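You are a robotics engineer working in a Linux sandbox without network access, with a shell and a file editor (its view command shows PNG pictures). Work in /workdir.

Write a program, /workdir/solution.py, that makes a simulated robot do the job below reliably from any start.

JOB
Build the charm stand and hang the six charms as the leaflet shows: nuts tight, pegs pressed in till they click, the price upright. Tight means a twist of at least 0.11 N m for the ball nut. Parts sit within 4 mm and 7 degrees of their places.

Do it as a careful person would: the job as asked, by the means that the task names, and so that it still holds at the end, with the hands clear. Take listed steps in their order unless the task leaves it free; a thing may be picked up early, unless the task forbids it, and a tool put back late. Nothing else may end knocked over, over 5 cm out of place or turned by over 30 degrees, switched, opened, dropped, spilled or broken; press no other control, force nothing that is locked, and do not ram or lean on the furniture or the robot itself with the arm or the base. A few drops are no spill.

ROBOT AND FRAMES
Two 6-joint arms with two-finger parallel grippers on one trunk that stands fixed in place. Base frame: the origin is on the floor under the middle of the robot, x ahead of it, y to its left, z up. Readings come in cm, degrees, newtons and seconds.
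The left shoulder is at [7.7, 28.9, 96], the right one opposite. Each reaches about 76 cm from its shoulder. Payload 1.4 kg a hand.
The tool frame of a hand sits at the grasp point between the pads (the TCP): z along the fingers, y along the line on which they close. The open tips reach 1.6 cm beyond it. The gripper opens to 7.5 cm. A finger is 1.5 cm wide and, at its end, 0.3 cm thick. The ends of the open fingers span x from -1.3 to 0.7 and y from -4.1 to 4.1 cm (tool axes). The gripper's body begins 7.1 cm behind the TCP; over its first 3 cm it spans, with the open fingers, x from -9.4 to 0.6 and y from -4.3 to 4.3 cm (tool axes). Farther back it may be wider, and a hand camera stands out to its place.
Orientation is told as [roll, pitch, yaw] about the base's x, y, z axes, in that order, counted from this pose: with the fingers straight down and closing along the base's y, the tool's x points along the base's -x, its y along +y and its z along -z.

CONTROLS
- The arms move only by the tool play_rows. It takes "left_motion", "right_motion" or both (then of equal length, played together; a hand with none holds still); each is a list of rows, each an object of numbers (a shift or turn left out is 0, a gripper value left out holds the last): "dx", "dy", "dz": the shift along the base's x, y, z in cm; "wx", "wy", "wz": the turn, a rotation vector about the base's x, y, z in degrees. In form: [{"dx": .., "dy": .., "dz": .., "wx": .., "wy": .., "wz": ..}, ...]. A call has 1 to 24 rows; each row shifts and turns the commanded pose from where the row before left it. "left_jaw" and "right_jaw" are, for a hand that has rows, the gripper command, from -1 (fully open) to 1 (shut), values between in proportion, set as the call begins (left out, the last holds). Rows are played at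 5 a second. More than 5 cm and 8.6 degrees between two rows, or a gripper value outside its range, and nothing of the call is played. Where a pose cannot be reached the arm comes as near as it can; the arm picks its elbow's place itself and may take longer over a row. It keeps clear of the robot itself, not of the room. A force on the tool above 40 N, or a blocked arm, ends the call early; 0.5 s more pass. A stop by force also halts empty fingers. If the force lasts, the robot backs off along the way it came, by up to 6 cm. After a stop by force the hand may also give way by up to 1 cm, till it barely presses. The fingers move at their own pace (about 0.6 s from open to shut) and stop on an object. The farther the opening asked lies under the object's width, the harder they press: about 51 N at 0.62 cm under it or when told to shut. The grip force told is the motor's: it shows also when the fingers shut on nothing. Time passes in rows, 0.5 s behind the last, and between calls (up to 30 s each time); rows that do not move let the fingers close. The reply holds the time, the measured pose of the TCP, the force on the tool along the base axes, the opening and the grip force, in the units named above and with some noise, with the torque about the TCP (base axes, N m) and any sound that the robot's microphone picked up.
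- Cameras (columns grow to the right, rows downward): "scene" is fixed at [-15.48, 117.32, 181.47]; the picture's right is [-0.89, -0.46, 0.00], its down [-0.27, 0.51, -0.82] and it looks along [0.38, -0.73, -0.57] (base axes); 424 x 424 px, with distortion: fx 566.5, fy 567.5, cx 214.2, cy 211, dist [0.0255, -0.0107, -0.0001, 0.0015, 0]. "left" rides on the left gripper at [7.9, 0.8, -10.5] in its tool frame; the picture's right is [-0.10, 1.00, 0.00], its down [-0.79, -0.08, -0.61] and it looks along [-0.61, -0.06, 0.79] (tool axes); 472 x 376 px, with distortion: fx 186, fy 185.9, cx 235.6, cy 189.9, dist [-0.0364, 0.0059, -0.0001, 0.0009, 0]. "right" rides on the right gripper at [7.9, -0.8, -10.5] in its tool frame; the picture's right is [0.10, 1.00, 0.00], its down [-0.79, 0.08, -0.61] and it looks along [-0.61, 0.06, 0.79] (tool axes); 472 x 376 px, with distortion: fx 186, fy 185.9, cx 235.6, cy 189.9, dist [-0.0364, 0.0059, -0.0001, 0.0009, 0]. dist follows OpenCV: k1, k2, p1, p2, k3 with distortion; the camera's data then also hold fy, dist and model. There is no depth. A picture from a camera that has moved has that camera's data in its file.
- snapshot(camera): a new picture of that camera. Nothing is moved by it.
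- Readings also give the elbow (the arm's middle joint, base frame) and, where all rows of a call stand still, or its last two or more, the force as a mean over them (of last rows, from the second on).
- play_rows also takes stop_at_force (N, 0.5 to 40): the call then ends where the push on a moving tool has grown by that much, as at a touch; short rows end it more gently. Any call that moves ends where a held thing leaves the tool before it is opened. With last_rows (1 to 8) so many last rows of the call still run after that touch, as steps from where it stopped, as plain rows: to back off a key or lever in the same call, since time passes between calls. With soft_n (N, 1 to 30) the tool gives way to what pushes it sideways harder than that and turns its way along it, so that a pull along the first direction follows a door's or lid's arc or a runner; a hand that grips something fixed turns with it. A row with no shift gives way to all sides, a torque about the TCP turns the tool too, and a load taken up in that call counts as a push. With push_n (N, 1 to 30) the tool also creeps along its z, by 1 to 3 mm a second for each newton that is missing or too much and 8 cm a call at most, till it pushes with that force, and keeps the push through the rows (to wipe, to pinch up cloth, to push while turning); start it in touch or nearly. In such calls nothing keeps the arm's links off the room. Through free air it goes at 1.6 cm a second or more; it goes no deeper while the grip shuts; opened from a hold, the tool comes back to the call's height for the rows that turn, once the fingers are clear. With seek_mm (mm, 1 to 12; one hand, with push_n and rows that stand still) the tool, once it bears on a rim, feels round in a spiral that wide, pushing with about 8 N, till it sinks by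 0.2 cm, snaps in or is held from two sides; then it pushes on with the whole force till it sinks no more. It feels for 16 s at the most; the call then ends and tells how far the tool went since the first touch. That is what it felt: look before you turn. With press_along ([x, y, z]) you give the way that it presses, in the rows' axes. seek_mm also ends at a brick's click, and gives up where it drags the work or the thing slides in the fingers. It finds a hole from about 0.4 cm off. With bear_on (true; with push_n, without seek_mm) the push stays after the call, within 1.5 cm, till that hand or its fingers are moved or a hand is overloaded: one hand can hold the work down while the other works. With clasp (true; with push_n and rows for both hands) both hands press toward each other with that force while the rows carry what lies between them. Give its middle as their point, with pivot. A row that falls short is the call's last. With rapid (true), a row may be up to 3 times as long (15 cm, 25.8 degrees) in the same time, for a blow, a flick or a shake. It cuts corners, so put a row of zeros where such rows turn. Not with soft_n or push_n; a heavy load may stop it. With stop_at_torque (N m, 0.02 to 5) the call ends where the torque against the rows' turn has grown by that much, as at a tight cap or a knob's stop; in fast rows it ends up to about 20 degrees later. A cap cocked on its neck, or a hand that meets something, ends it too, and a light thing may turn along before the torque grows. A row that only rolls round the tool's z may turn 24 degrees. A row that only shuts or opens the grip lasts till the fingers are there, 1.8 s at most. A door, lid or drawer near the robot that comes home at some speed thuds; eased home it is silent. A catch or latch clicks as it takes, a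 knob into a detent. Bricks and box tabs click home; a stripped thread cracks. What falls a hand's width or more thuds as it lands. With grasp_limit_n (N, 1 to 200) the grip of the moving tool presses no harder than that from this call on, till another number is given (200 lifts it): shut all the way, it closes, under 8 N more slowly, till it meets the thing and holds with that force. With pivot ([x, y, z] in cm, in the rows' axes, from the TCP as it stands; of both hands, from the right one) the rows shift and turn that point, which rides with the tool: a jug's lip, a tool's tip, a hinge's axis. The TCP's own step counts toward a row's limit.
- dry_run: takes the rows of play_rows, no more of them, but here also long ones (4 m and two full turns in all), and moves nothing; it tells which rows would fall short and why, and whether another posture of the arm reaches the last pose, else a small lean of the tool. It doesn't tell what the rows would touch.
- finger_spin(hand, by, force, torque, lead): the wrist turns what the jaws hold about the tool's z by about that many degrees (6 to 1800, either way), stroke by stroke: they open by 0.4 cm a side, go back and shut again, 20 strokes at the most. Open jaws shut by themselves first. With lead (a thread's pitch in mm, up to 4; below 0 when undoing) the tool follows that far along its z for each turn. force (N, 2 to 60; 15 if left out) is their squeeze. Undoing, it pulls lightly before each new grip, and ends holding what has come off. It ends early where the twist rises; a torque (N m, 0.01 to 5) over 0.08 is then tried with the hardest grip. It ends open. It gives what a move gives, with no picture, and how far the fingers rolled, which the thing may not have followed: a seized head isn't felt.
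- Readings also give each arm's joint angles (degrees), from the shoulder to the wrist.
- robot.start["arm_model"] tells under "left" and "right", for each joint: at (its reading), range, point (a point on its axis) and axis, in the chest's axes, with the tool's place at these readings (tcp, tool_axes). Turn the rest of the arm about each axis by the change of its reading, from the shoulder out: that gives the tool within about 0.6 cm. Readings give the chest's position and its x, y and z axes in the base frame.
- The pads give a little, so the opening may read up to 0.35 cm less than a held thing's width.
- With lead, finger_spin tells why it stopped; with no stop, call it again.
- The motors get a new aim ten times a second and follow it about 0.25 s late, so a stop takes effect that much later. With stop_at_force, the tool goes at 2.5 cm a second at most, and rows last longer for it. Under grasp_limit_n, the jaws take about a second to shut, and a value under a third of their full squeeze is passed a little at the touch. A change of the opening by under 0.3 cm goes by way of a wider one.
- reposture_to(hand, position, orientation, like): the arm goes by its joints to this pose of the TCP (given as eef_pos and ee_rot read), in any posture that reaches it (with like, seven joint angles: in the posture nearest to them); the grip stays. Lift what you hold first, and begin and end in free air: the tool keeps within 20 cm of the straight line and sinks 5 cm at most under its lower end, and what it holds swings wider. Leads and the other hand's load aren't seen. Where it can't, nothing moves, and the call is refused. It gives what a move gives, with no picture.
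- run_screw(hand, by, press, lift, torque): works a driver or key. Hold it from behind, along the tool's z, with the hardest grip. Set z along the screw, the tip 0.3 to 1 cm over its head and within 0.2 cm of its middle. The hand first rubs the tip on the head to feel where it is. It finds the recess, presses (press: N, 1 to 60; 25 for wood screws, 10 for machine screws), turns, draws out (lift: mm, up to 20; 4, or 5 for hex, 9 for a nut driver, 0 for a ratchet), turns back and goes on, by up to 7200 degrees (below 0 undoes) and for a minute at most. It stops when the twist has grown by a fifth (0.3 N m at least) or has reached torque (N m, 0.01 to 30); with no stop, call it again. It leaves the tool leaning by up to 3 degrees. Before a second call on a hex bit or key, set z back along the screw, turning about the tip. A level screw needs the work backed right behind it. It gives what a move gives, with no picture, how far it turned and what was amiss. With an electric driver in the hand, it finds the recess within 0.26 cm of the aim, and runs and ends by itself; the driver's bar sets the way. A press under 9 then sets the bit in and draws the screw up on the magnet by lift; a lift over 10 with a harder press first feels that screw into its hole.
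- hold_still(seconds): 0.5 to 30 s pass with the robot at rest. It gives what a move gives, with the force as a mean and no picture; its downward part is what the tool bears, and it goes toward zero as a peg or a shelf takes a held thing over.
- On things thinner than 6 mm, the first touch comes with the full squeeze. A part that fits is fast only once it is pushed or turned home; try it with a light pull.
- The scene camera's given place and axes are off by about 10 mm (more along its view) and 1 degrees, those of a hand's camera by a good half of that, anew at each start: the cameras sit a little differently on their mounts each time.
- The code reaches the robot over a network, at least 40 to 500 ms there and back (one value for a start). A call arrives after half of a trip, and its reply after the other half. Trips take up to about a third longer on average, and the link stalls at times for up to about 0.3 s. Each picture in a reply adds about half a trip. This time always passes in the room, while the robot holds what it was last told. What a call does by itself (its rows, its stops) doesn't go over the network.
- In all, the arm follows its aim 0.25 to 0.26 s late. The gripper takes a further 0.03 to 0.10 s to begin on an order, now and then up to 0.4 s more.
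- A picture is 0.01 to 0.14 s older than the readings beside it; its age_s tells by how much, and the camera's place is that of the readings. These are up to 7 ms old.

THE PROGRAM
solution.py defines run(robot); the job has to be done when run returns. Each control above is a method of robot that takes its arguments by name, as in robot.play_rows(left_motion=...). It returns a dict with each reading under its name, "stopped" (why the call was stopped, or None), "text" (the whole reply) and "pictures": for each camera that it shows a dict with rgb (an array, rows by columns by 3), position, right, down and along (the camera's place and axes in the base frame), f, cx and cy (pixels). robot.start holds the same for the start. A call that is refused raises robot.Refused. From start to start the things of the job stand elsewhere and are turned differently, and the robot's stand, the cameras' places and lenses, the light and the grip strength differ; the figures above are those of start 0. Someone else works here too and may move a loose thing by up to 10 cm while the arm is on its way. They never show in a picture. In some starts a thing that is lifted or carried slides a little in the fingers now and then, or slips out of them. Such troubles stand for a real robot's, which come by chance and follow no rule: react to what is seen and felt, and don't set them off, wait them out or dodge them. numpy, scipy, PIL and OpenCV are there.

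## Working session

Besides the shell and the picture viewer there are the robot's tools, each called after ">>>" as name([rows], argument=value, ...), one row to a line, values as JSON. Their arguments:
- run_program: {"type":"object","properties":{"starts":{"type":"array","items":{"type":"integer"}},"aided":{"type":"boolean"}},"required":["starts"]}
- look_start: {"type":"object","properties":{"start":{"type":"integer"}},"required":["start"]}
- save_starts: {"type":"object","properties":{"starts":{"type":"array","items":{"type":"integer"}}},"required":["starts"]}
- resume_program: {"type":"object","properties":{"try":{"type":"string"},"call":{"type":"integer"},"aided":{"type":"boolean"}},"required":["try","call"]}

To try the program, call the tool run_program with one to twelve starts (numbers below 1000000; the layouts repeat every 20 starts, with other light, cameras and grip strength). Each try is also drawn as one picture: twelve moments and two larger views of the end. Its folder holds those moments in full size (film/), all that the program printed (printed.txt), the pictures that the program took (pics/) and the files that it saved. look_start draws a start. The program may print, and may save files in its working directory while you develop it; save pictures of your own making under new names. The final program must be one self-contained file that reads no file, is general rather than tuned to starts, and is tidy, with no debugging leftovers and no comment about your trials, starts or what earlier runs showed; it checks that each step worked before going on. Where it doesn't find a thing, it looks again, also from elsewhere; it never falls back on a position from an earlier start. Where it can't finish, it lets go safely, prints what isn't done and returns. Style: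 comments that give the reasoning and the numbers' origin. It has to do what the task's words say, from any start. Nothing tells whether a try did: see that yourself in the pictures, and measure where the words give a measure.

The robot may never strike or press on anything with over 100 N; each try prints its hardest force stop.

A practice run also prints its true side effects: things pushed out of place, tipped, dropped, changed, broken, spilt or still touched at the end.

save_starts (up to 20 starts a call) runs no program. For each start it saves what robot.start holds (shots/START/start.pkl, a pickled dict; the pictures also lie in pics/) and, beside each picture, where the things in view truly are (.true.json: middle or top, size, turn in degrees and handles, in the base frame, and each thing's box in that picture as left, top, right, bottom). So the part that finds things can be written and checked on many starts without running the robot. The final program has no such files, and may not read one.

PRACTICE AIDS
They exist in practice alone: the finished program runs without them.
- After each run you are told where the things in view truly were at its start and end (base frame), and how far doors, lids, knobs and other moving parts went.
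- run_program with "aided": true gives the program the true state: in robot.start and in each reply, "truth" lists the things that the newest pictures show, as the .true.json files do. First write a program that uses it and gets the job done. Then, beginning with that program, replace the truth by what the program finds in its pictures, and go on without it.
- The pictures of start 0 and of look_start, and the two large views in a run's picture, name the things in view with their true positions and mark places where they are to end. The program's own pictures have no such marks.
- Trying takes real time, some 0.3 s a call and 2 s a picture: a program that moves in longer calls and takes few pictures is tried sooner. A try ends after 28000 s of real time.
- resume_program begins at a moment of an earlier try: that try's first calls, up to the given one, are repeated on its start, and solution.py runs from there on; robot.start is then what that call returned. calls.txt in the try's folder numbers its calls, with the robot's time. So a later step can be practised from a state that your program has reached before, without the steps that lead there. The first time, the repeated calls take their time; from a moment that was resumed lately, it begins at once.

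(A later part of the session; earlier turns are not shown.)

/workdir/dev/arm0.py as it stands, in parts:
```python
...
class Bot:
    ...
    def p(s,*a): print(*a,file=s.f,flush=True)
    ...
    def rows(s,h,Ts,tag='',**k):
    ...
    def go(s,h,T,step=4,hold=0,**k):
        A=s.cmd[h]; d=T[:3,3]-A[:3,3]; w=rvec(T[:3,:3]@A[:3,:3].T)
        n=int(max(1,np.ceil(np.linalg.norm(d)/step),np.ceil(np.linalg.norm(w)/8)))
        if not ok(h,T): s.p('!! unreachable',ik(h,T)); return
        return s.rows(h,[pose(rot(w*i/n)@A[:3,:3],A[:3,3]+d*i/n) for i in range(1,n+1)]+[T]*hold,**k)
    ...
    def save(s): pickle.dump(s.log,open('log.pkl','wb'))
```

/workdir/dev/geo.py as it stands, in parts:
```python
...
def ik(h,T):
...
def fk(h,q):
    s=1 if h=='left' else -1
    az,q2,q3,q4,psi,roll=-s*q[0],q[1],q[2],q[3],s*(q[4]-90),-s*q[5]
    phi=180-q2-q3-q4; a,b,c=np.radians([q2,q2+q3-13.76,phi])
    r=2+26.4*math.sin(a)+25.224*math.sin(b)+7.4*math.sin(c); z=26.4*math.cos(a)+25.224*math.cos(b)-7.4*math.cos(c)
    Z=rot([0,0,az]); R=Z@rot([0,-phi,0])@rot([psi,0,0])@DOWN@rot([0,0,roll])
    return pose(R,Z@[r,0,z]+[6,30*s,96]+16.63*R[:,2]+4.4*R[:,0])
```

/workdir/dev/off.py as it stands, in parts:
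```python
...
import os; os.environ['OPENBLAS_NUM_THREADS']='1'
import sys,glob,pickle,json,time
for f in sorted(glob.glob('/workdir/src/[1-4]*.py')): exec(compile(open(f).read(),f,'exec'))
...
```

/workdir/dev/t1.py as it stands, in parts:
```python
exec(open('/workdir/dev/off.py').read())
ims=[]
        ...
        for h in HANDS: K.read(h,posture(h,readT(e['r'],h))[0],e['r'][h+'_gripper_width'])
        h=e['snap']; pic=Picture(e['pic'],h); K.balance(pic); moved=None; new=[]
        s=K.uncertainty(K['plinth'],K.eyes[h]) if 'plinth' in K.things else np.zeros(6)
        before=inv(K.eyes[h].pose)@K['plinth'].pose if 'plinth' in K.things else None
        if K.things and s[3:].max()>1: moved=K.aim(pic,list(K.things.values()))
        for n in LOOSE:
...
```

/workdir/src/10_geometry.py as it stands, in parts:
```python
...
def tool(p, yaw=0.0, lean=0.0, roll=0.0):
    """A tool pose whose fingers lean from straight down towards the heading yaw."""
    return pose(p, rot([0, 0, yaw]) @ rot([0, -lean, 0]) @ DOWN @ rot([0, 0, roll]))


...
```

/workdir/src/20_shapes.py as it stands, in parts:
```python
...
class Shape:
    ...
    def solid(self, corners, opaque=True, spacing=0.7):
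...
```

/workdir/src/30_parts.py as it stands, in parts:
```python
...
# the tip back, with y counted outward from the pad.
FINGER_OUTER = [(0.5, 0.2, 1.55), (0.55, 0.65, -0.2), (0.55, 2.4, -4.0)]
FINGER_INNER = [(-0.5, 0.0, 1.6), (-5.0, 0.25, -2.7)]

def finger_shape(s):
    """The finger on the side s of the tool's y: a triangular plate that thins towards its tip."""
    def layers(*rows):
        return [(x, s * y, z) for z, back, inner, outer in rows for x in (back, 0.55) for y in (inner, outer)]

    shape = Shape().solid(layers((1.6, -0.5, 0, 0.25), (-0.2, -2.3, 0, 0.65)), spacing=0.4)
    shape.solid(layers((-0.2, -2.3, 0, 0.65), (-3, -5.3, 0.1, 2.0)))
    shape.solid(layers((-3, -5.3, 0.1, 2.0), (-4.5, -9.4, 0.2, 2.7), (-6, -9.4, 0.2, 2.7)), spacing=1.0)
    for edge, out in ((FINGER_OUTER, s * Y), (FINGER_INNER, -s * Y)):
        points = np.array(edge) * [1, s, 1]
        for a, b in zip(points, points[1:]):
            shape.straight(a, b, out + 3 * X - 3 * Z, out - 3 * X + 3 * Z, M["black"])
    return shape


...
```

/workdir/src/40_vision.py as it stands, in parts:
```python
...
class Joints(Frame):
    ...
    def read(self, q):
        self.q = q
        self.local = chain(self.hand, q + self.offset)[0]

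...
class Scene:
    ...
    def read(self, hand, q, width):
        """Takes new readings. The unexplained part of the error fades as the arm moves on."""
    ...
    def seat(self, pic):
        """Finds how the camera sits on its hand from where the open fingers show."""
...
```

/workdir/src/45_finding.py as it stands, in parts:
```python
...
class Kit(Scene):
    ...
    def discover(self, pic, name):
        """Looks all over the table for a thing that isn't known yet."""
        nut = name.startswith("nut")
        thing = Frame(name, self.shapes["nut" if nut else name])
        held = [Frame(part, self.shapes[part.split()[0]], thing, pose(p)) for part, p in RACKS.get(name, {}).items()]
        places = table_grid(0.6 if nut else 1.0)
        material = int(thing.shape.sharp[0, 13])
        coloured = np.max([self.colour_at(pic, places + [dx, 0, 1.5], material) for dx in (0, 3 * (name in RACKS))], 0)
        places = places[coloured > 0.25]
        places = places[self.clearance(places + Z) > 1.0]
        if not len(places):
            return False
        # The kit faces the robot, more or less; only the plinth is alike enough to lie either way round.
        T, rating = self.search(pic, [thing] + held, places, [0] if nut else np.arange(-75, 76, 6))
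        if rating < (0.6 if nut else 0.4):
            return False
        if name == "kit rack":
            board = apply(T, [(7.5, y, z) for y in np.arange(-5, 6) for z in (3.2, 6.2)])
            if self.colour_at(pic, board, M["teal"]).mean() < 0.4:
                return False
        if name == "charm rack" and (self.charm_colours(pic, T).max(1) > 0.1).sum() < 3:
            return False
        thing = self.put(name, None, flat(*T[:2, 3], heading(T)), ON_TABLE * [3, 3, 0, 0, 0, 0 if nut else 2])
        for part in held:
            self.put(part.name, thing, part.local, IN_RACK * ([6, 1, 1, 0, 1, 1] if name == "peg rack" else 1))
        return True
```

```bash
cd /workdir; python3 - <<'EOF'
s=open('src/30_parts.py').read()
s=s.replace("[(0.5, 0.2, 1.55), (0.55, 0.65, -0.2), (0.55, 2.4, -4.0)]","[(0.53, 0.12, 1.45), (0.53, 0.43, -0.21), (0.59, 0.67, -1.71), (0.6, 1.63, -4.01)]")
s=s.replace("[(-0.5, 0.0, 1.6), (-5.0, 0.25, -2.7)]","[(-0.47, 0.02, 1.56), (-1.93, 0.0, -0.09), (-4.24, 0.16, -2.71)]")
s=s.replace("""layers((1.6, -0.5, 0, 0.25), (-0.2, -2.3, 0, 0.65)), spacing=0.4)
    shape.solid(layers((-0.2, -2.3, 0, 0.65), (-3, -5.3, 0.1, 2.0)))
    shape.solid(layers((-3, -5.3, 0.1, 2.0), (-4.5, -9.4, 0.2, 2.7), (-6, -9.4, 0.2, 2.7)), spacing=1.0)""","""layers((1.6, -0.5, 0, 0.2), (-1.7, -3.4, 0.05, 0.75)), spacing=0.45)
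    shape.solid(layers((-1.7, -3.4, 0.05, 0.75), (-3.2, -5.0, 0.15, 1.4)))
    shape.solid(layers((-3.2, -5.0, 0.15, 1.4), (-4.7, -9.4, 0.2, 2.3), (-6, -9.4, 0.2, 2.6)), spacing=1.0)""")
open('src/30_parts.py','w').write(s)
s=open('dev/t1.py').read()
s=s.replace("moved=None; new=[]","moved=None; new=[]\n        if i<2:\n            if os.environ.get('NOSEAT'): K2=Kit(mounts); K2.joints[h].read(K.joints[h].q); K2.read(h,K.joints[h].q,7.5); K2.seat(pic); seats[h]=K2.eyes[h].local\n            else: print('seat',K.seat(pic),end=' ')")
s=s.replace("ims=[]\n","ims=[]; seats={}; DD=[]\n",1).replace("    out=[]\n","    out=[]\n    for h in seats: DD.append(np.r_[(inv(seats[h])@K.eyes[h].local)[:3,3],np.sqrt(np.diag(K.cov)[K.eyes[h].rows][:3])])\n")
s+="if DD: print(np.array(DD),np.mean(DD,0),np.std(DD,0))\n"
open('dev/t1.py','w').write(s)
EOF
NOSEAT=1 python3 dev/t1.py 0 12 2 4 5 9 11 15 | cut -c1-200 | grep -v '^[234] '
```

```text
start 0 0.1
0 left 2.75s ['plinth', 'kit rack', 'peg rack', 'rail', 'charm rack', 'nut 0', 'nut 1']  plint:0.97 kit r:0.87 peg r:0.77 rail:0.95 charm:0.84 nut 0:1.00 nut 1:1.00
1 right 0.47s [] inn [-0.05 -1.26 -0.83] [-1.2   0.13 -0.83] sd [3.99 3.42 4.33] plint:0.95 kit r:0.93 peg r:0.84 rail:0.97 charm:0.91 nut 0:1.00 nut 1:1.00
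plinth [0. 0.] -0.0 kit rack [-0.31  0.06] 0.2 peg rack [-0.16  0.01] -0.1 rail [-0.17 -0.09] 0.1 charm rack [ 0.08 -0.04] 0.4 nut 0 [0.21 0.34] 0.0 nut 1 [ 0.26 -0.08] 0.0 abs [-0.21 -0.86]
[] [ 0.56  0.41 -0.56  1.04 -0.06  0.13] [-0.48  0.04  0.22  1.18  1.15  1.23]
start 12 0.1
0 left 2.30s ['plinth', 'rail', 'charm rack', 'nut 0', 'nut 1']  plint:1.00 rail:0.68 charm:0.78 nut 0:1.00 nut 1:1.00
1 right 1.98s ['kit rack', 'peg rack'] inn [-3.13  2.47 -2.61] [-1.19  2.11  4.55] sd [4.17 3.31 4.27] plint:0.97 kit r:0.92 peg r:0.75 rail:0.61 charm:0.68 nut 0:1.00 nut 1:0.92
plinth [ 0. -0.] -0.0 kit rack [0.03 0.04] 0.1 peg rack [-0.02  0.13] -0.0 rail [-0.02  0.04] 0.2 charm rack [-0.05 -0.02] -0.2 nut 0 [0.21 0.05] 0.0 nut 1 [ 0.17 -0.1 ] 0.0 abs [-0.05 -2.06]
[] [ 1.66  0.07 -0.34 -1.91 -0.64 -0.19] [-2.46  0.14  0.56  2.45 -1.13 -4.85]
start 2 0.16
0 left 4.12s ['plinth', 'kit rack', 'peg rack', 'rail', 'charm rack', 'nut 0', 'nut 1']  plint:0.97 kit r:0.90 peg r:0.80 rail:0.93 charm:0.77 nut 0:1.00 nut 1:1.00
1 right 0.71s [] inn [ 6.11 -0.13  2.55] [ 2.23 -1.64 -0.72] sd [4.07 3.29 4.26] plint:0.95 kit r:0.92 peg r:0.84 rail:0.96 charm:0.90 nut 0:1.00 nut 1:1.00
plinth [0. 0.] 0.0 kit rack [-0.15  0.09] 0.3 peg rack [-0.16  0.07] -0.2 rail [-0.05 -0.08] -0.1 charm rack [ 0.02 -0.01] -0.0 nut 0 [-0.14  0.09] 0.0 nut 1 [-0.03  0.17] 0.0 abs [0.19 1.7 ]
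[] [-1.67  1.13 -0.75  3.69  0.03 -3.69] [ 1.35  0.88 -0.8  -0.38 -0.06  4.41]
start 4 0.13
0 left 4.38s ['plinth', 'kit rack', 'rail', 'nut 0', 'nut 1']  plint:0.78 kit r:0.69 rail:0.63 nut 0:1.00 nut 1:1.00
1 right 1.46s ['peg rack'] inn [-0.11 -3.12 -1.1 ] [-1.9   0.83 -0.11] sd [2.62 4.24 2.68] plint:0.83 kit r:0.98 peg r:0.84 rail:0.00 nut 0:1.00 nut 1:1.00
plinth [0. 0.] 0.0 kit rack [-1.68 -9.57] -0.6 peg rack [-2.31 -9.48] 0.1 rail [-8.44 17.48] -1.1 charm rack [-1.15 -9.91] -0.1 nut 0 [6.46 7.38] 0.0 nut 1 [-6.89  6.68] 0.0 abs [6.76 5.3 ]
[] [ 0.28  1.57 -0.87  2.12 -0.23  1.17] [-1.22 -0.25 -0.78  3.44 -0.71 -1.11]
start 5 0.13
0 left 2.46s ['plinth', 'kit rack', 'peg rack', 'rail', 'charm rack', 'nut 0', 'nut 1']  plint:1.00 kit r:0.92 peg r:0.85 rail:0.91 charm:0.81 nut 0:1.00
1 right 0.71s [] inn [-1.98 -0.25 -1.57] [-0.73  1.8   2.43] sd [3.97 2.96 3.53] plint:0.99 kit r:0.96 peg r:0.71 rail:0.90 charm:0.80 nut 0:1.00
plinth [0.46 0.58] 179.5 kit rack [-0.26 -0.39] -0.7 peg rack [-0.61 -0.34] -0.9 rail [-0.47 -0.41] -1.0 charm rack [-0.63 -0.79] -0.6 nut 0 [0.08 0.32] 0.0 nut 1 [ 0.3  -0.48] 0.0 abs [-0.37 -0.64]
[] [ 0.62  0.52 -0.57  1.46  0.63 -0.03] [-1.09 -0.06  0.53  0.99 -1.17 -3.49]
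start 9 0.23
0 left 2.47s ['plinth', 'kit rack', 'peg rack', 'rail', 'charm rack', 'nut 0', 'nut 1']  plint:1.00 kit r:0.89 peg r:0.81 rail:0.78 charm:0.81 nut 0:1.00 nut 1:1.00
1 right 0.63s [] inn [-0.61  1.73  2.32] [-0.73 -2.73  3.76] sd [4.16 3.28 4.35] plint:0.99 kit r:0.97 peg r:0.76 rail:0.88 charm:0.87 nut 1:1.00
plinth [0. 0.] 0.0 kit rack [-0.33 -0.05] 0.5 peg rack [-0.11 -0.07] 0.4 rail [-0.07 -0.24] 1.0 charm rack [ 0.14 -0.1 ] 0.4 nut 0 [-0.39  0.31] 0.0 nut 1 [0.16 0.  ] 0.0 abs [0.9  0.55]
[] [-0.96  0.2   0.05 -1.23  0.06  0.51] [ 0.64 -0.22  0.13 -3.09 -0.2  -5.03]
start 11 0.1
0 left 3.01s ['plinth', 'kit rack', 'peg rack', 'rail', 'charm rack', 'nut 0', 'nut 1']  plint:1.00 kit r:0.73 peg r:0.79 rail:0.92 charm:0.80 nut 0:1.00 nut 1:1.00
1 right 0.66s [] inn [0.44 0.2  3.4 ] [ 0.38 -5.26 -1.94] sd [4.02 3.24 4.08] plint:0.91 kit r:0.88 peg r:0.70 rail:0.79 charm:0.83 nut 0:1.00 nut 1:1.00
plinth [-0.  0.] 0.0 kit rack [-0.23  0.15] 0.3 peg rack [-0.18  0.05] 0.4 rail [-0.11 -0.11] 0.3 charm rack [ 0.05 -0.04] 0.2 nut 0 [-0.15  0.27] 0.0 nut 1 [ 0.27 -0.15] 0.0 abs [1.52 0.75]
[] [-0.77  0.08  0.24 -1.18  1.78  2.15] [ 0.71 -0.32  0.11 -4.81 -0.28 -2.09]
start 15 0.1
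0 left 3.84s ['plinth', 'peg rack', 'rail', 'nut 0', 'nut 1']  plint:0.90 peg r:0.58 rail:0.82 nut 0:1.00 nut 1:1.00
1 right 1.45s ['charm rack'] inn [ 2.84 -0.3  -0.89] [-3.52  0.45  3.97] sd [3.93 3.57 4.32] plint:0.94 peg r:0.83 rail:0.88 charm:0.78 nut 0:1.00 nut 1:1.00
plinth [0. 0.] -0.0 kit rack [0.05 0.12] -0.1 peg rack [-0.15  0.07] -0.4 rail [-0.11  0.07] -0.1 charm rack [-0.19  0.01] -0.3 nut 0 [-0.05 -0.04] 0.0 nut 1 [-0.06  0.17] 0.0 abs [-0.77 -0.71]
[] [-0.14  0.57 -0.49  2.47 -1.21 -1.63] [ 0.35 -0.27  0.56  1.84  2.31 -3.01]
[[ 0.16 -0.15 -0.02  0.14  0.12  0.11]
 [-0.07 -0.45 -0.13  0.15  0.08  0.08]
 [-0.04 -0.25 -0.19  0.15  0.1   0.09]
 [-0.08 -0.29  0.05  0.14  0.07  0.08]
 [ 0.37 -0.32 -0.09  0.17  0.09  0.13]
 [-0.08 -0.16  0.    0.14  0.07  0.08]
 [ 0.13  0.   -0.36  0.17  0.09  0.12]
 [ 0.12 -0.81  0.13  0.14  0.08  0.07]
 [-0.07 -0.33 -0.01  0.15  0.09  0.09]
 [-0.09 -0.29 -0.18  0.14  0.08  0.08]
 [-0.09 -0.15 -0.31  0.16  0.1   0.1 ]
 [ 0.05 -0.1  -0.19  0.14  0.08  0.08]
 [-0.33 -0.06  0.11  0.15  0.08  0.11]
 [ 0.   -0.17 -0.27  0.15  0.09  0.1 ]
 [-0.24 -0.24  0.02  0.16  0.09  0.09]
 [-0.07 -0.42 -0.15  0.14  0.07  0.07]] [-0.02 -0.26 -0.1   0.15  0.09  0.09] [0.16 0.19 0.14 0.01 0.01 0.02]
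```

```bash
cd /workdir; python3 - <<'EOF'
s=open('src/30_parts.py').read()
s=s.replace("[(0.53, 0.12, 1.45), (0.53, 0.43, -0.21), (0.59, 0.67, -1.71), (0.6, 1.63, -4.01)]","[(0.67, 0.12, 1.67), (0.67, 0.43, 0.01), (0.73, 0.67, -1.49), (0.74, 1.63, -3.79)]")
s=s.replace("[(-0.47, 0.02, 1.56), (-1.93, 0.0, -0.09), (-4.24, 0.16, -2.71)]","[(-0.33, 0.02, 1.78), (-1.79, 0.0, 0.13), (-4.1, 0.16, -2.49)]")
s=s.replace("for x in (back, 0.55)","for x in (back, 0.7)").replace("(1.6, -0.5, 0, 0.2), (-1.7, -3.4, 0.05, 0.75)","(1.7, -0.4, 0, 0.2), (-1.5, -3.25, 0.05, 0.75)").replace("layers((-1.7, -3.4, 0.05, 0.75), (-3.2, -5.0, 0.15, 1.4))","layers((-1.5, -3.25, 0.05, 0.75), (-3, -4.9, 0.15, 1.4))").replace("layers((-3.2, -5.0, 0.15, 1.4), (-4.7, -9.4","layers((-3, -4.9, 0.15, 1.4), (-4.5, -9.4")
open('src/30_parts.py','w').write(s)
EOF
sed -i 's/^        if rating < (0.6 if nut else 0.4):/        DEBUG and print("   ",name,round(rating,2),T is not None and T[:2,3])\n&/' src/45_finding.py; sed -i 's/^import sys,glob,pickle,json,time/&\nDEBUG=os.environ.get("DBG")/' dev/off.py
DBG=1 python3 dev/t1.py 4 15 | cut -c1-150 | grep -v '^[0-9][0-9] \|^[5-9] '; python3 -c "
import cv2; a=cv2.imread('v/a.png'); cv2.imwrite('v/a.png',a[:1504])"
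```

```text
start 4 0.15
seat True     plinth 0.55 [ 43.64 -40.41]
    kit rack 0.5 [ 52.27 -11.96]
    peg rack 0.36 [ 39.99 -16.62]
    rail 0.56 [56.54 16.76]
    charm rack 0.37 [77.22 40.6 ]
    nut 0 0.89 [ 45.86 -22.63]
    nut 1 0.72 [52.84  0.97]
0 left 4.33s ['plinth', 'kit rack', 'rail', 'nut 0', 'nut 1']  plint:0.99 kit r:0.71 rail:0.54 nut 0:1.00 nut 1:1.00
seat True     peg rack 0.55 [ 31.38 -26.32]
    charm rack 0.25 [55.27 27.26]
1 right 0.91s ['peg rack'] inn [-0.26 -3.13 -0.6 ] [-2.09  0.96 -0.37] sd [2.55 4.13 2.07] plint:0.98 kit r:0.98 peg r:0.85 rail:0.00 nut 0:1.00 nut 1
    charm rack 0.37 [ 23.51 -60.59]
2 right 0.16s [] inn [-0.37  0.32  0.04] [0.41 0.28 0.42] sd [0.29 0.41 0.13] plint:0.93 kit r:0.92 peg r:0.85 nut 0:1.00
    charm rack 0.29 [ 29.15 -57.81]
3 right 0.23s [] inn [ 0.14 -0.21 -0.15] [-0.37 -0.35 -0.13] sd [0.17 0.27 0.18] plint:1.00 kit r:0.93
    charm rack 0.52 [ 24.56 -63.64]
4 right 0.18s [] inn [-0.01  0.24 -0.04] [-0.11 -0.23  0.25] sd [0.19 0.21 0.17] plint:0.99 kit r:0.89 peg r:0.97 nut 0:1.00
    charm rack 0.26 [57.75 -7.65]
    charm rack 0.28 [59.51 40.52]
    charm rack 0.4 [ 23.22 -60.51]
    charm rack 0.22 [ 33.79 -15.52]
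    charm rack 0.37 [ 24.16 -60.  ]
    charm rack 0.2 [58.93 -9.97]
    charm rack 0.28 [ 30.19 -58.45]
    charm rack 0.51 [57.04 -9.68]
    charm rack 0.27 [ 26.39 -58.24]
    charm rack 0.36 [ 28.61 -22.75]
    charm rack 0.39 [ 24.82 -59.11]
    charm rack 0.38 [ 22.76 -60.28]
    charm rack 0.38 [34.41  3.3 ]
    charm rack 0.32 [ 25.72 -58.55]
    charm rack 0.37 [ 27.97 -22.74]
    charm rack 0.62 [ 23.64 -61.55]
plinth [-0.  0.] 0.0 kit rack [0.05 0.19] -0.5 peg rack [-0.07  0.18] 0.2 rail [-7.09 50.79] 0.1 charm rack [-0.14  0.12] 0.1 nut 0 [-0.04 -0.12] 0.0 
[] [ 0.35  1.19 -1.2   2.69 -0.26  1.39] [-1.66 -0.77  0.85  2.17 -0.83 -1.15]
start 15 0.13
seat True     plinth 0.74 [ 71.58 -18.47]
    kit rack 0.41 [55.17  9.21]
    peg rack 0.48 [ 56.59 -21.1 ]
    rail 0.86 [40.83 -7.54]
    charm rack 0.66 [ 55.42 -47.45]
    nut 0 0.97 [46.18 17.15]
    nut 1 0.97 [49.23 -2.24]
0 left 3.89s ['plinth', 'peg rack', 'rail', 'charm rack', 'nut 0', 'nut 1']  plint:0.92 peg r:0.56 rail:0.80 charm:0.80 nut 0:1.00 nut 1:1.00
seat True     kit rack 0.36 [54.09 11.05]
1 right 0.75s [] inn [ 1.13 -0.32 -1.12] [-3.66  0.64  4.03] sd [3.79 3.39 4.2 ] plint:0.94 peg r:0.84 rail:0.89 charm:0.81 nut 0:1.00 nut 1:1.00
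    kit rack 0.19 [ 32.47 -48.53]
2 right 0.39s [] inn [0.54 1.38 0.31] [ 0.63 -0.25  0.15] sd [0.37 0.36 0.2 ] plint:0.95 peg r:0.80 rail:0.95 charm:0.80
    kit rack 0.46 [51.57  9.51]
3 right 0.66s ['kit rack'] inn [ 0.13 -0.55 -0.42] [-0.27  0.23 -0.23] sd [0.25 0.25 0.27] plint:1.00 kit r:0.98 peg r:0.82 rail:0.99 charm:0.94
4 right 0.15s [] inn [-0.07 -0.32 -0.12] [-1.01  0.04  0.03] sd [0.24 0.29 0.24] plint:0.98 kit r:0.78 peg r:0.79 charm:0.88
plinth [-0. -0.] 0.0 kit rack [0.05 0.12] -0.3 peg rack [-0.15  0.07] -0.4 rail [-0.11  0.06] -0.1 charm rack [-0.19  0.01] -0.3 nut 0 [-0.05  0.17] 0
[] [-0.15  0.55 -0.44  2.4  -1.23 -1.79] [ 0.4  -0.23  0.54  1.78  2.23 -3.34]
```

View /workdir/v/a.png

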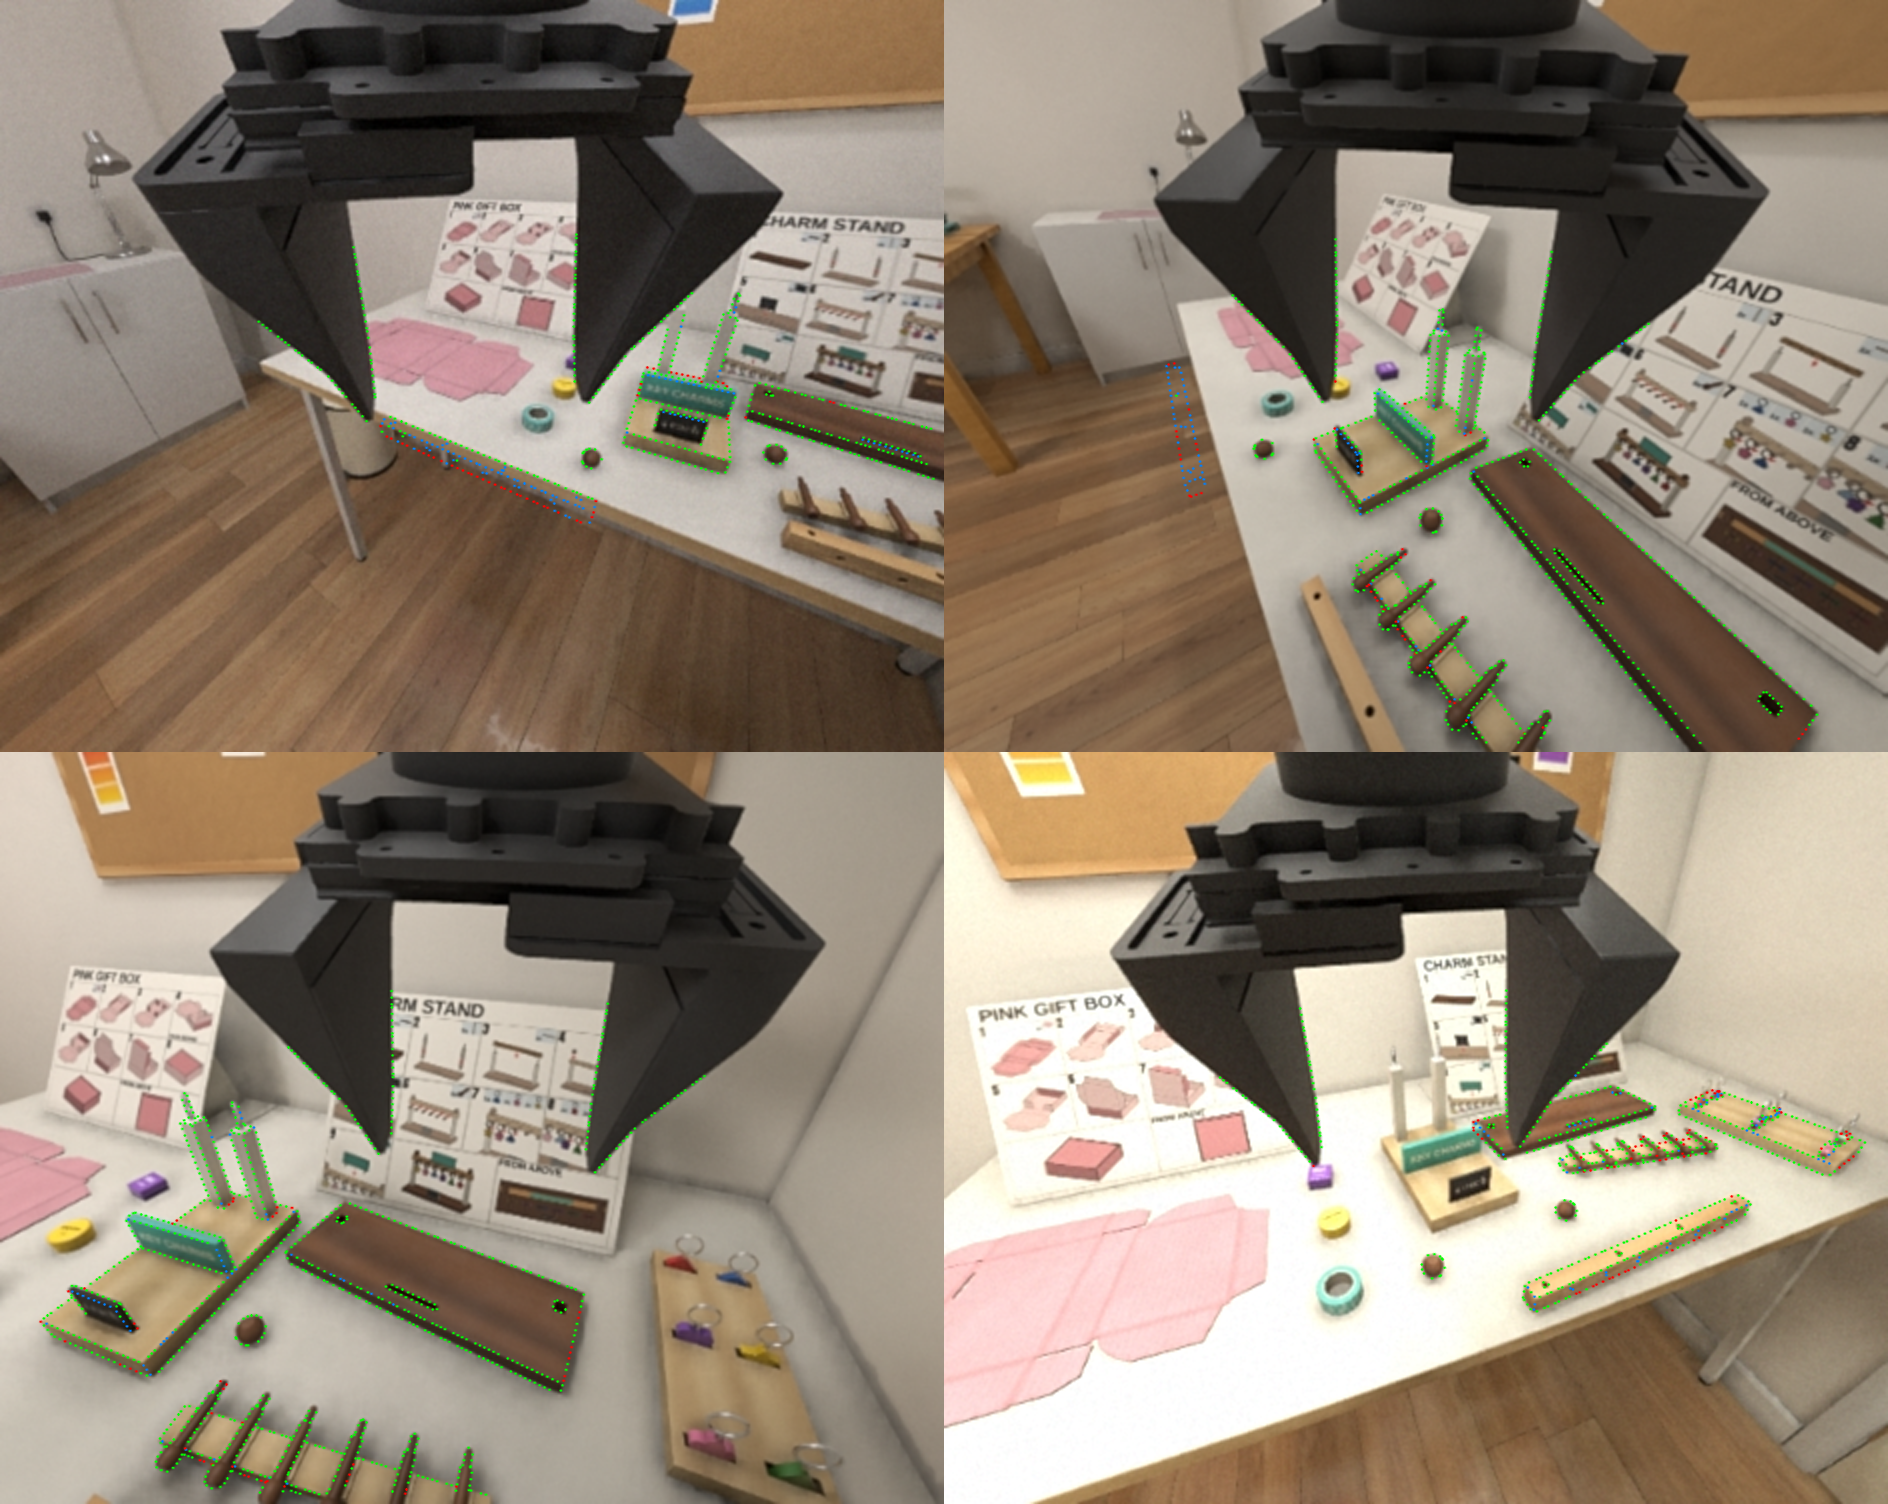

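```bash
cd /workdir
cat > solution.py <<'EOF'
import sys; sys.path.insert(0,'/workdir/dev')
from arm0 import *
def run(robot):
    b=Bot(robot); h='right'; rng=np.random.default_rng(1)
    pl=np.array(robot.start['truth'][0]['centre'])
    b.go('left',tool([25,40,104],0,20))
    b.p(robot.dry_run(right_motion=[dict(dx=1,dz=1)]))
    b.go(h,tool([40,-20,100],0,50),jaw=1)
    D=np.array([.4,1.55,1.2,1.15,.8,.75])
    T=tool([pl[0],pl[1]-8,92],0,55); b.go(h,T,hold=2); q0=ik(h,T)[0]
    for name,s,back,n in (('a',np.array([1,1,-1,1,1,1]),1.,1),('b',np.array([1,1,-1,1,1,1]),1.,4),('c',-np.array([1,1,-1,1,1,1]),1.,2),('d',None,0,0)):
        for k in range(6):
            q=q0+rng.uniform(-.4,.4,6)
            if s is not None: Q=[q-s*(D+back)]*2+[q+s*(D-back*(1-i/n)) for i in range(1,n+1)]+[q+s*D]*2
            else: Q=[q+np.array([1,1,-1,1,1,1])*(-1)**i*D*a for i,a in enumerate(np.linspace(1.9,.9,10))]+[q]
            b.rows(h,[fk(h,x) for x in Q],tag='q'); b.p('REP',name,ik(h,b.read(h))[0]-q)
    # contact
    T=tool([pl[0]-1,pl[1]-8,82],0,45); b.go(h,T,hold=2)
    for z in (78,77,76,75,74,73,72,71,73,75,77,80): b.go(h,tool([pl[0]-1,pl[1]-8,z],0,45),step=.5,hold=2,tag='press')
    def raw(rows,tag,**k):
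        b.r=r=robot.play_rows(right_motion=rows,**k); b.p('RAW',tag,r['clock'],r['stopped'],r['right_eef_pos'],r['right_ee_rot'],r['right_contact_force'],r['right_moment'],[l for l in r['text'].split('\n') if not l.startswith(('clock','left','right','chest'))])
    raw([dict(dz=-.5)]*16,'stop4',stop_at_force=4)
    b.p(robot.dry_run(right_motion=[dict(dz=0)]))
    raw([{}]*3,'still'); raw([dict(dz=.5)]*2+[{}]*2,'up1'); raw([dict(dz=.5)]*2+[{}]*2,'up1'); raw([dict(dz=-.5)]*2+[{}]*2,'dn1')
    raw([{}]*10,'push8',push_n=8,press_along=[0,0,-1]); raw([{}]*3,'still'); raw([{}]*10,'push20',push_n=20,press_along=[0,0,-1]); raw([{}]*3,'still')
    raw([{}]*10,'seek',push_n=10,press_along=[0,0,-1],seek_mm=5); raw([{}]*3,'still')
    raw([{}]*10,'bear',push_n=15,press_along=[0,0,-1],bear_on=True)
    b.r=robot.hold_still(seconds=1); b.p(b.r['text'])
    raw([dict(dx=-.4)]*8+[{}]*2,'drag',push_n=8,press_along=[0,0,-1])
    raw([dict(dz=1)]*8+[{}]*2,'up')
    T=tool([pl[0]-1,pl[1]-8,86],0,45)
    b.r=robot.reposture_to(hand=h,position=list(T[:3,3]),orientation=[0,-45,0]); b.p(b.r['text'])
    b.save()
EOF
```

```text
(no output)
```

>>> run_program(starts=[14,7], aided=true)

```text
start 14: the program ran to its end; ended at 129 s after 58 calls; force stops 0; side effects: none; picture: runs/010_start14/film.png
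truly, at the start (base frame, cm): stand plinth middle [55.5, -4.7, 74.9], turned -89.0 degrees; stand post middle [55.6, 26.2, 83.5], turned -91.0 degrees; stand post middle [55.4, 19.2, 83.5], turned -91.0 degrees; peg rail middle [31.1, -0.7, 75.2], turned -94.0 degrees; star charm middle [47.6, -38.8, 77.8], turned -84.0 degrees; flower charm middle [38.1, -34.1, 77.9], turned -84.0 degrees; cloud charm middle [56.6, -37.9, 77.5], turned -84.0 degrees; butterfly charm middle [47.1, -33.2, 77.8], turned -84.0 degrees; tree charm middle [38.7, -39.7, 77.8], turned -84.0 degrees; house charm middle [56.0, -32.4, 77.8], turned -84.0 degrees; header sign middle [47.0, 22.9, 77.9], turned -91.0 degrees; price board middle [39.0, 23.0, 77.7], turned -91.0 degrees; ball nut middle [66.6, 21.8, 75.2], turned 55.0 degrees; ball nut middle [29.5, 24.9, 75.2], turned 180.0 degrees; charm peg middle [38.4, -1.9, 75.8], turned -73.0 degrees; charm peg middle [39.5, -5.8, 75.8], turned -73.0 degrees
truly, at the end (base frame, cm): stand plinth middle [54.8, -4.8, 74.9], turned -91.0 degrees; stand post middle [55.6, 26.2, 83.5], turned -91.0 degrees; stand post middle [55.4, 19.2, 83.5], turned -91.0 degrees; peg rail middle [31.1, -0.7, 75.2], turned -94.0 degrees; star charm middle [47.6, -38.8, 77.8], turned -84.0 degrees; flower charm middle [38.1, -34.1, 77.9], turned -84.0 degrees; cloud charm middle [56.6, -37.9, 77.5], turned -84.0 degrees; butterfly charm middle [47.1, -33.2, 77.8], turned -84.0 degrees; tree charm middle [38.7, -39.7, 77.8], turned -84.0 degrees; house charm middle [56.0, -32.4, 77.8], turned -84.0 degrees; header sign middle [47.0, 22.9, 77.9], turned -91.0 degrees; price board middle [39.0, 23.0, 77.7], turned -91.0 degrees; ball nut middle [66.6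, 21.8, 75.2], turned 55.0 degrees; ball nut middle [29.5, 24.9, 75.2], turned 180.0 degrees; charm peg middle [37.4, -2.3, 75.8], turned -82.0 degrees; charm peg middle [38.0, -6.3, 75.8], turned -82.0 degrees

start 7: the program ran to its end; ended at 129 s after 58 calls; force stops 0; side effects: none; picture: runs/010_start7/film.png
truly, at the start (base frame, cm): stand plinth middle [59.4, -3.0, 74.9], turned -99.0 degrees; stand post middle [61.7, 28.0, 83.5], turned -82.0 degrees; stand post middle [62.7, 21.1, 83.5], turned -82.0 degrees; peg rail middle [35.7, -9.3, 75.2], turned -83.0 degrees; star charm middle [51.5, -38.6, 77.8], turned -110.0 degrees; flower charm middle [44.9, -30.3, 77.9], turned -110.0 degrees; cloud charm middle [59.9, -41.6, 77.5], turned -110.0 degrees; butterfly charm middle [53.3, -33.3, 77.8], turned -110.0 degrees; tree charm middle [43.0, -35.6, 77.8], turned -110.0 degrees; house charm middle [61.8, -36.3, 77.8], turned -110.0 degrees; header sign middle [53.8, 23.4, 77.9], turned -82.0 degrees; price board middle [45.9, 22.2, 77.7], turned -82.0 degrees; ball nut middle [39.2, 22.3, 75.2], turned 5.0 degrees; ball nut middle [36.6, 31.7, 75.2], turned 99.0 degrees; charm peg middle [43.7, 3.9, 75.8], turned -86.0 degrees; charm peg middle [44.0, -0.2, 75.8], turned -86.0 degrees
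truly, at the end (base frame, cm): stand plinth middle [60.6, -2.7, 74.9], turned -96.0 degrees; stand post middle [61.7, 28.0, 83.5], turned -82.0 degrees; stand post middle [62.7, 21.1, 83.5], turned -82.0 degrees; peg rail middle [35.7, -9.3, 75.2], turned -83.0 degrees; star charm middle [51.5, -38.6, 77.8], turned -110.0 degrees; flower charm middle [44.9, -30.3, 77.9], turned -110.0 degrees; cloud charm middle [59.9, -41.6, 77.5], turned -110.0 degrees; butterfly charm middle [53.3, -33.3, 77.8], turned -110.0 degrees; tree charm middle [43.0, -35.6, 77.8], turned -110.0 degrees; house charm middle [61.8, -36.3, 77.8], turned -110.0 degrees; header sign middle [53.8, 23.4, 77.9], turned -82.0 degrees; price board middle [45.9, 22.2, 77.7], turned -82.0 degrees; ball nut middle [39.2, 22.3, 75.2], turned 5.0 degrees; ball nut middle [36.6, 31.7, 75.2], turned 99.0 degrees; charm peg middle [44.5, 4.2, 75.8], turned -89.0 degrees; charm peg middle [44.5, 0.1, 75.8], turned -89.0 degrees
```

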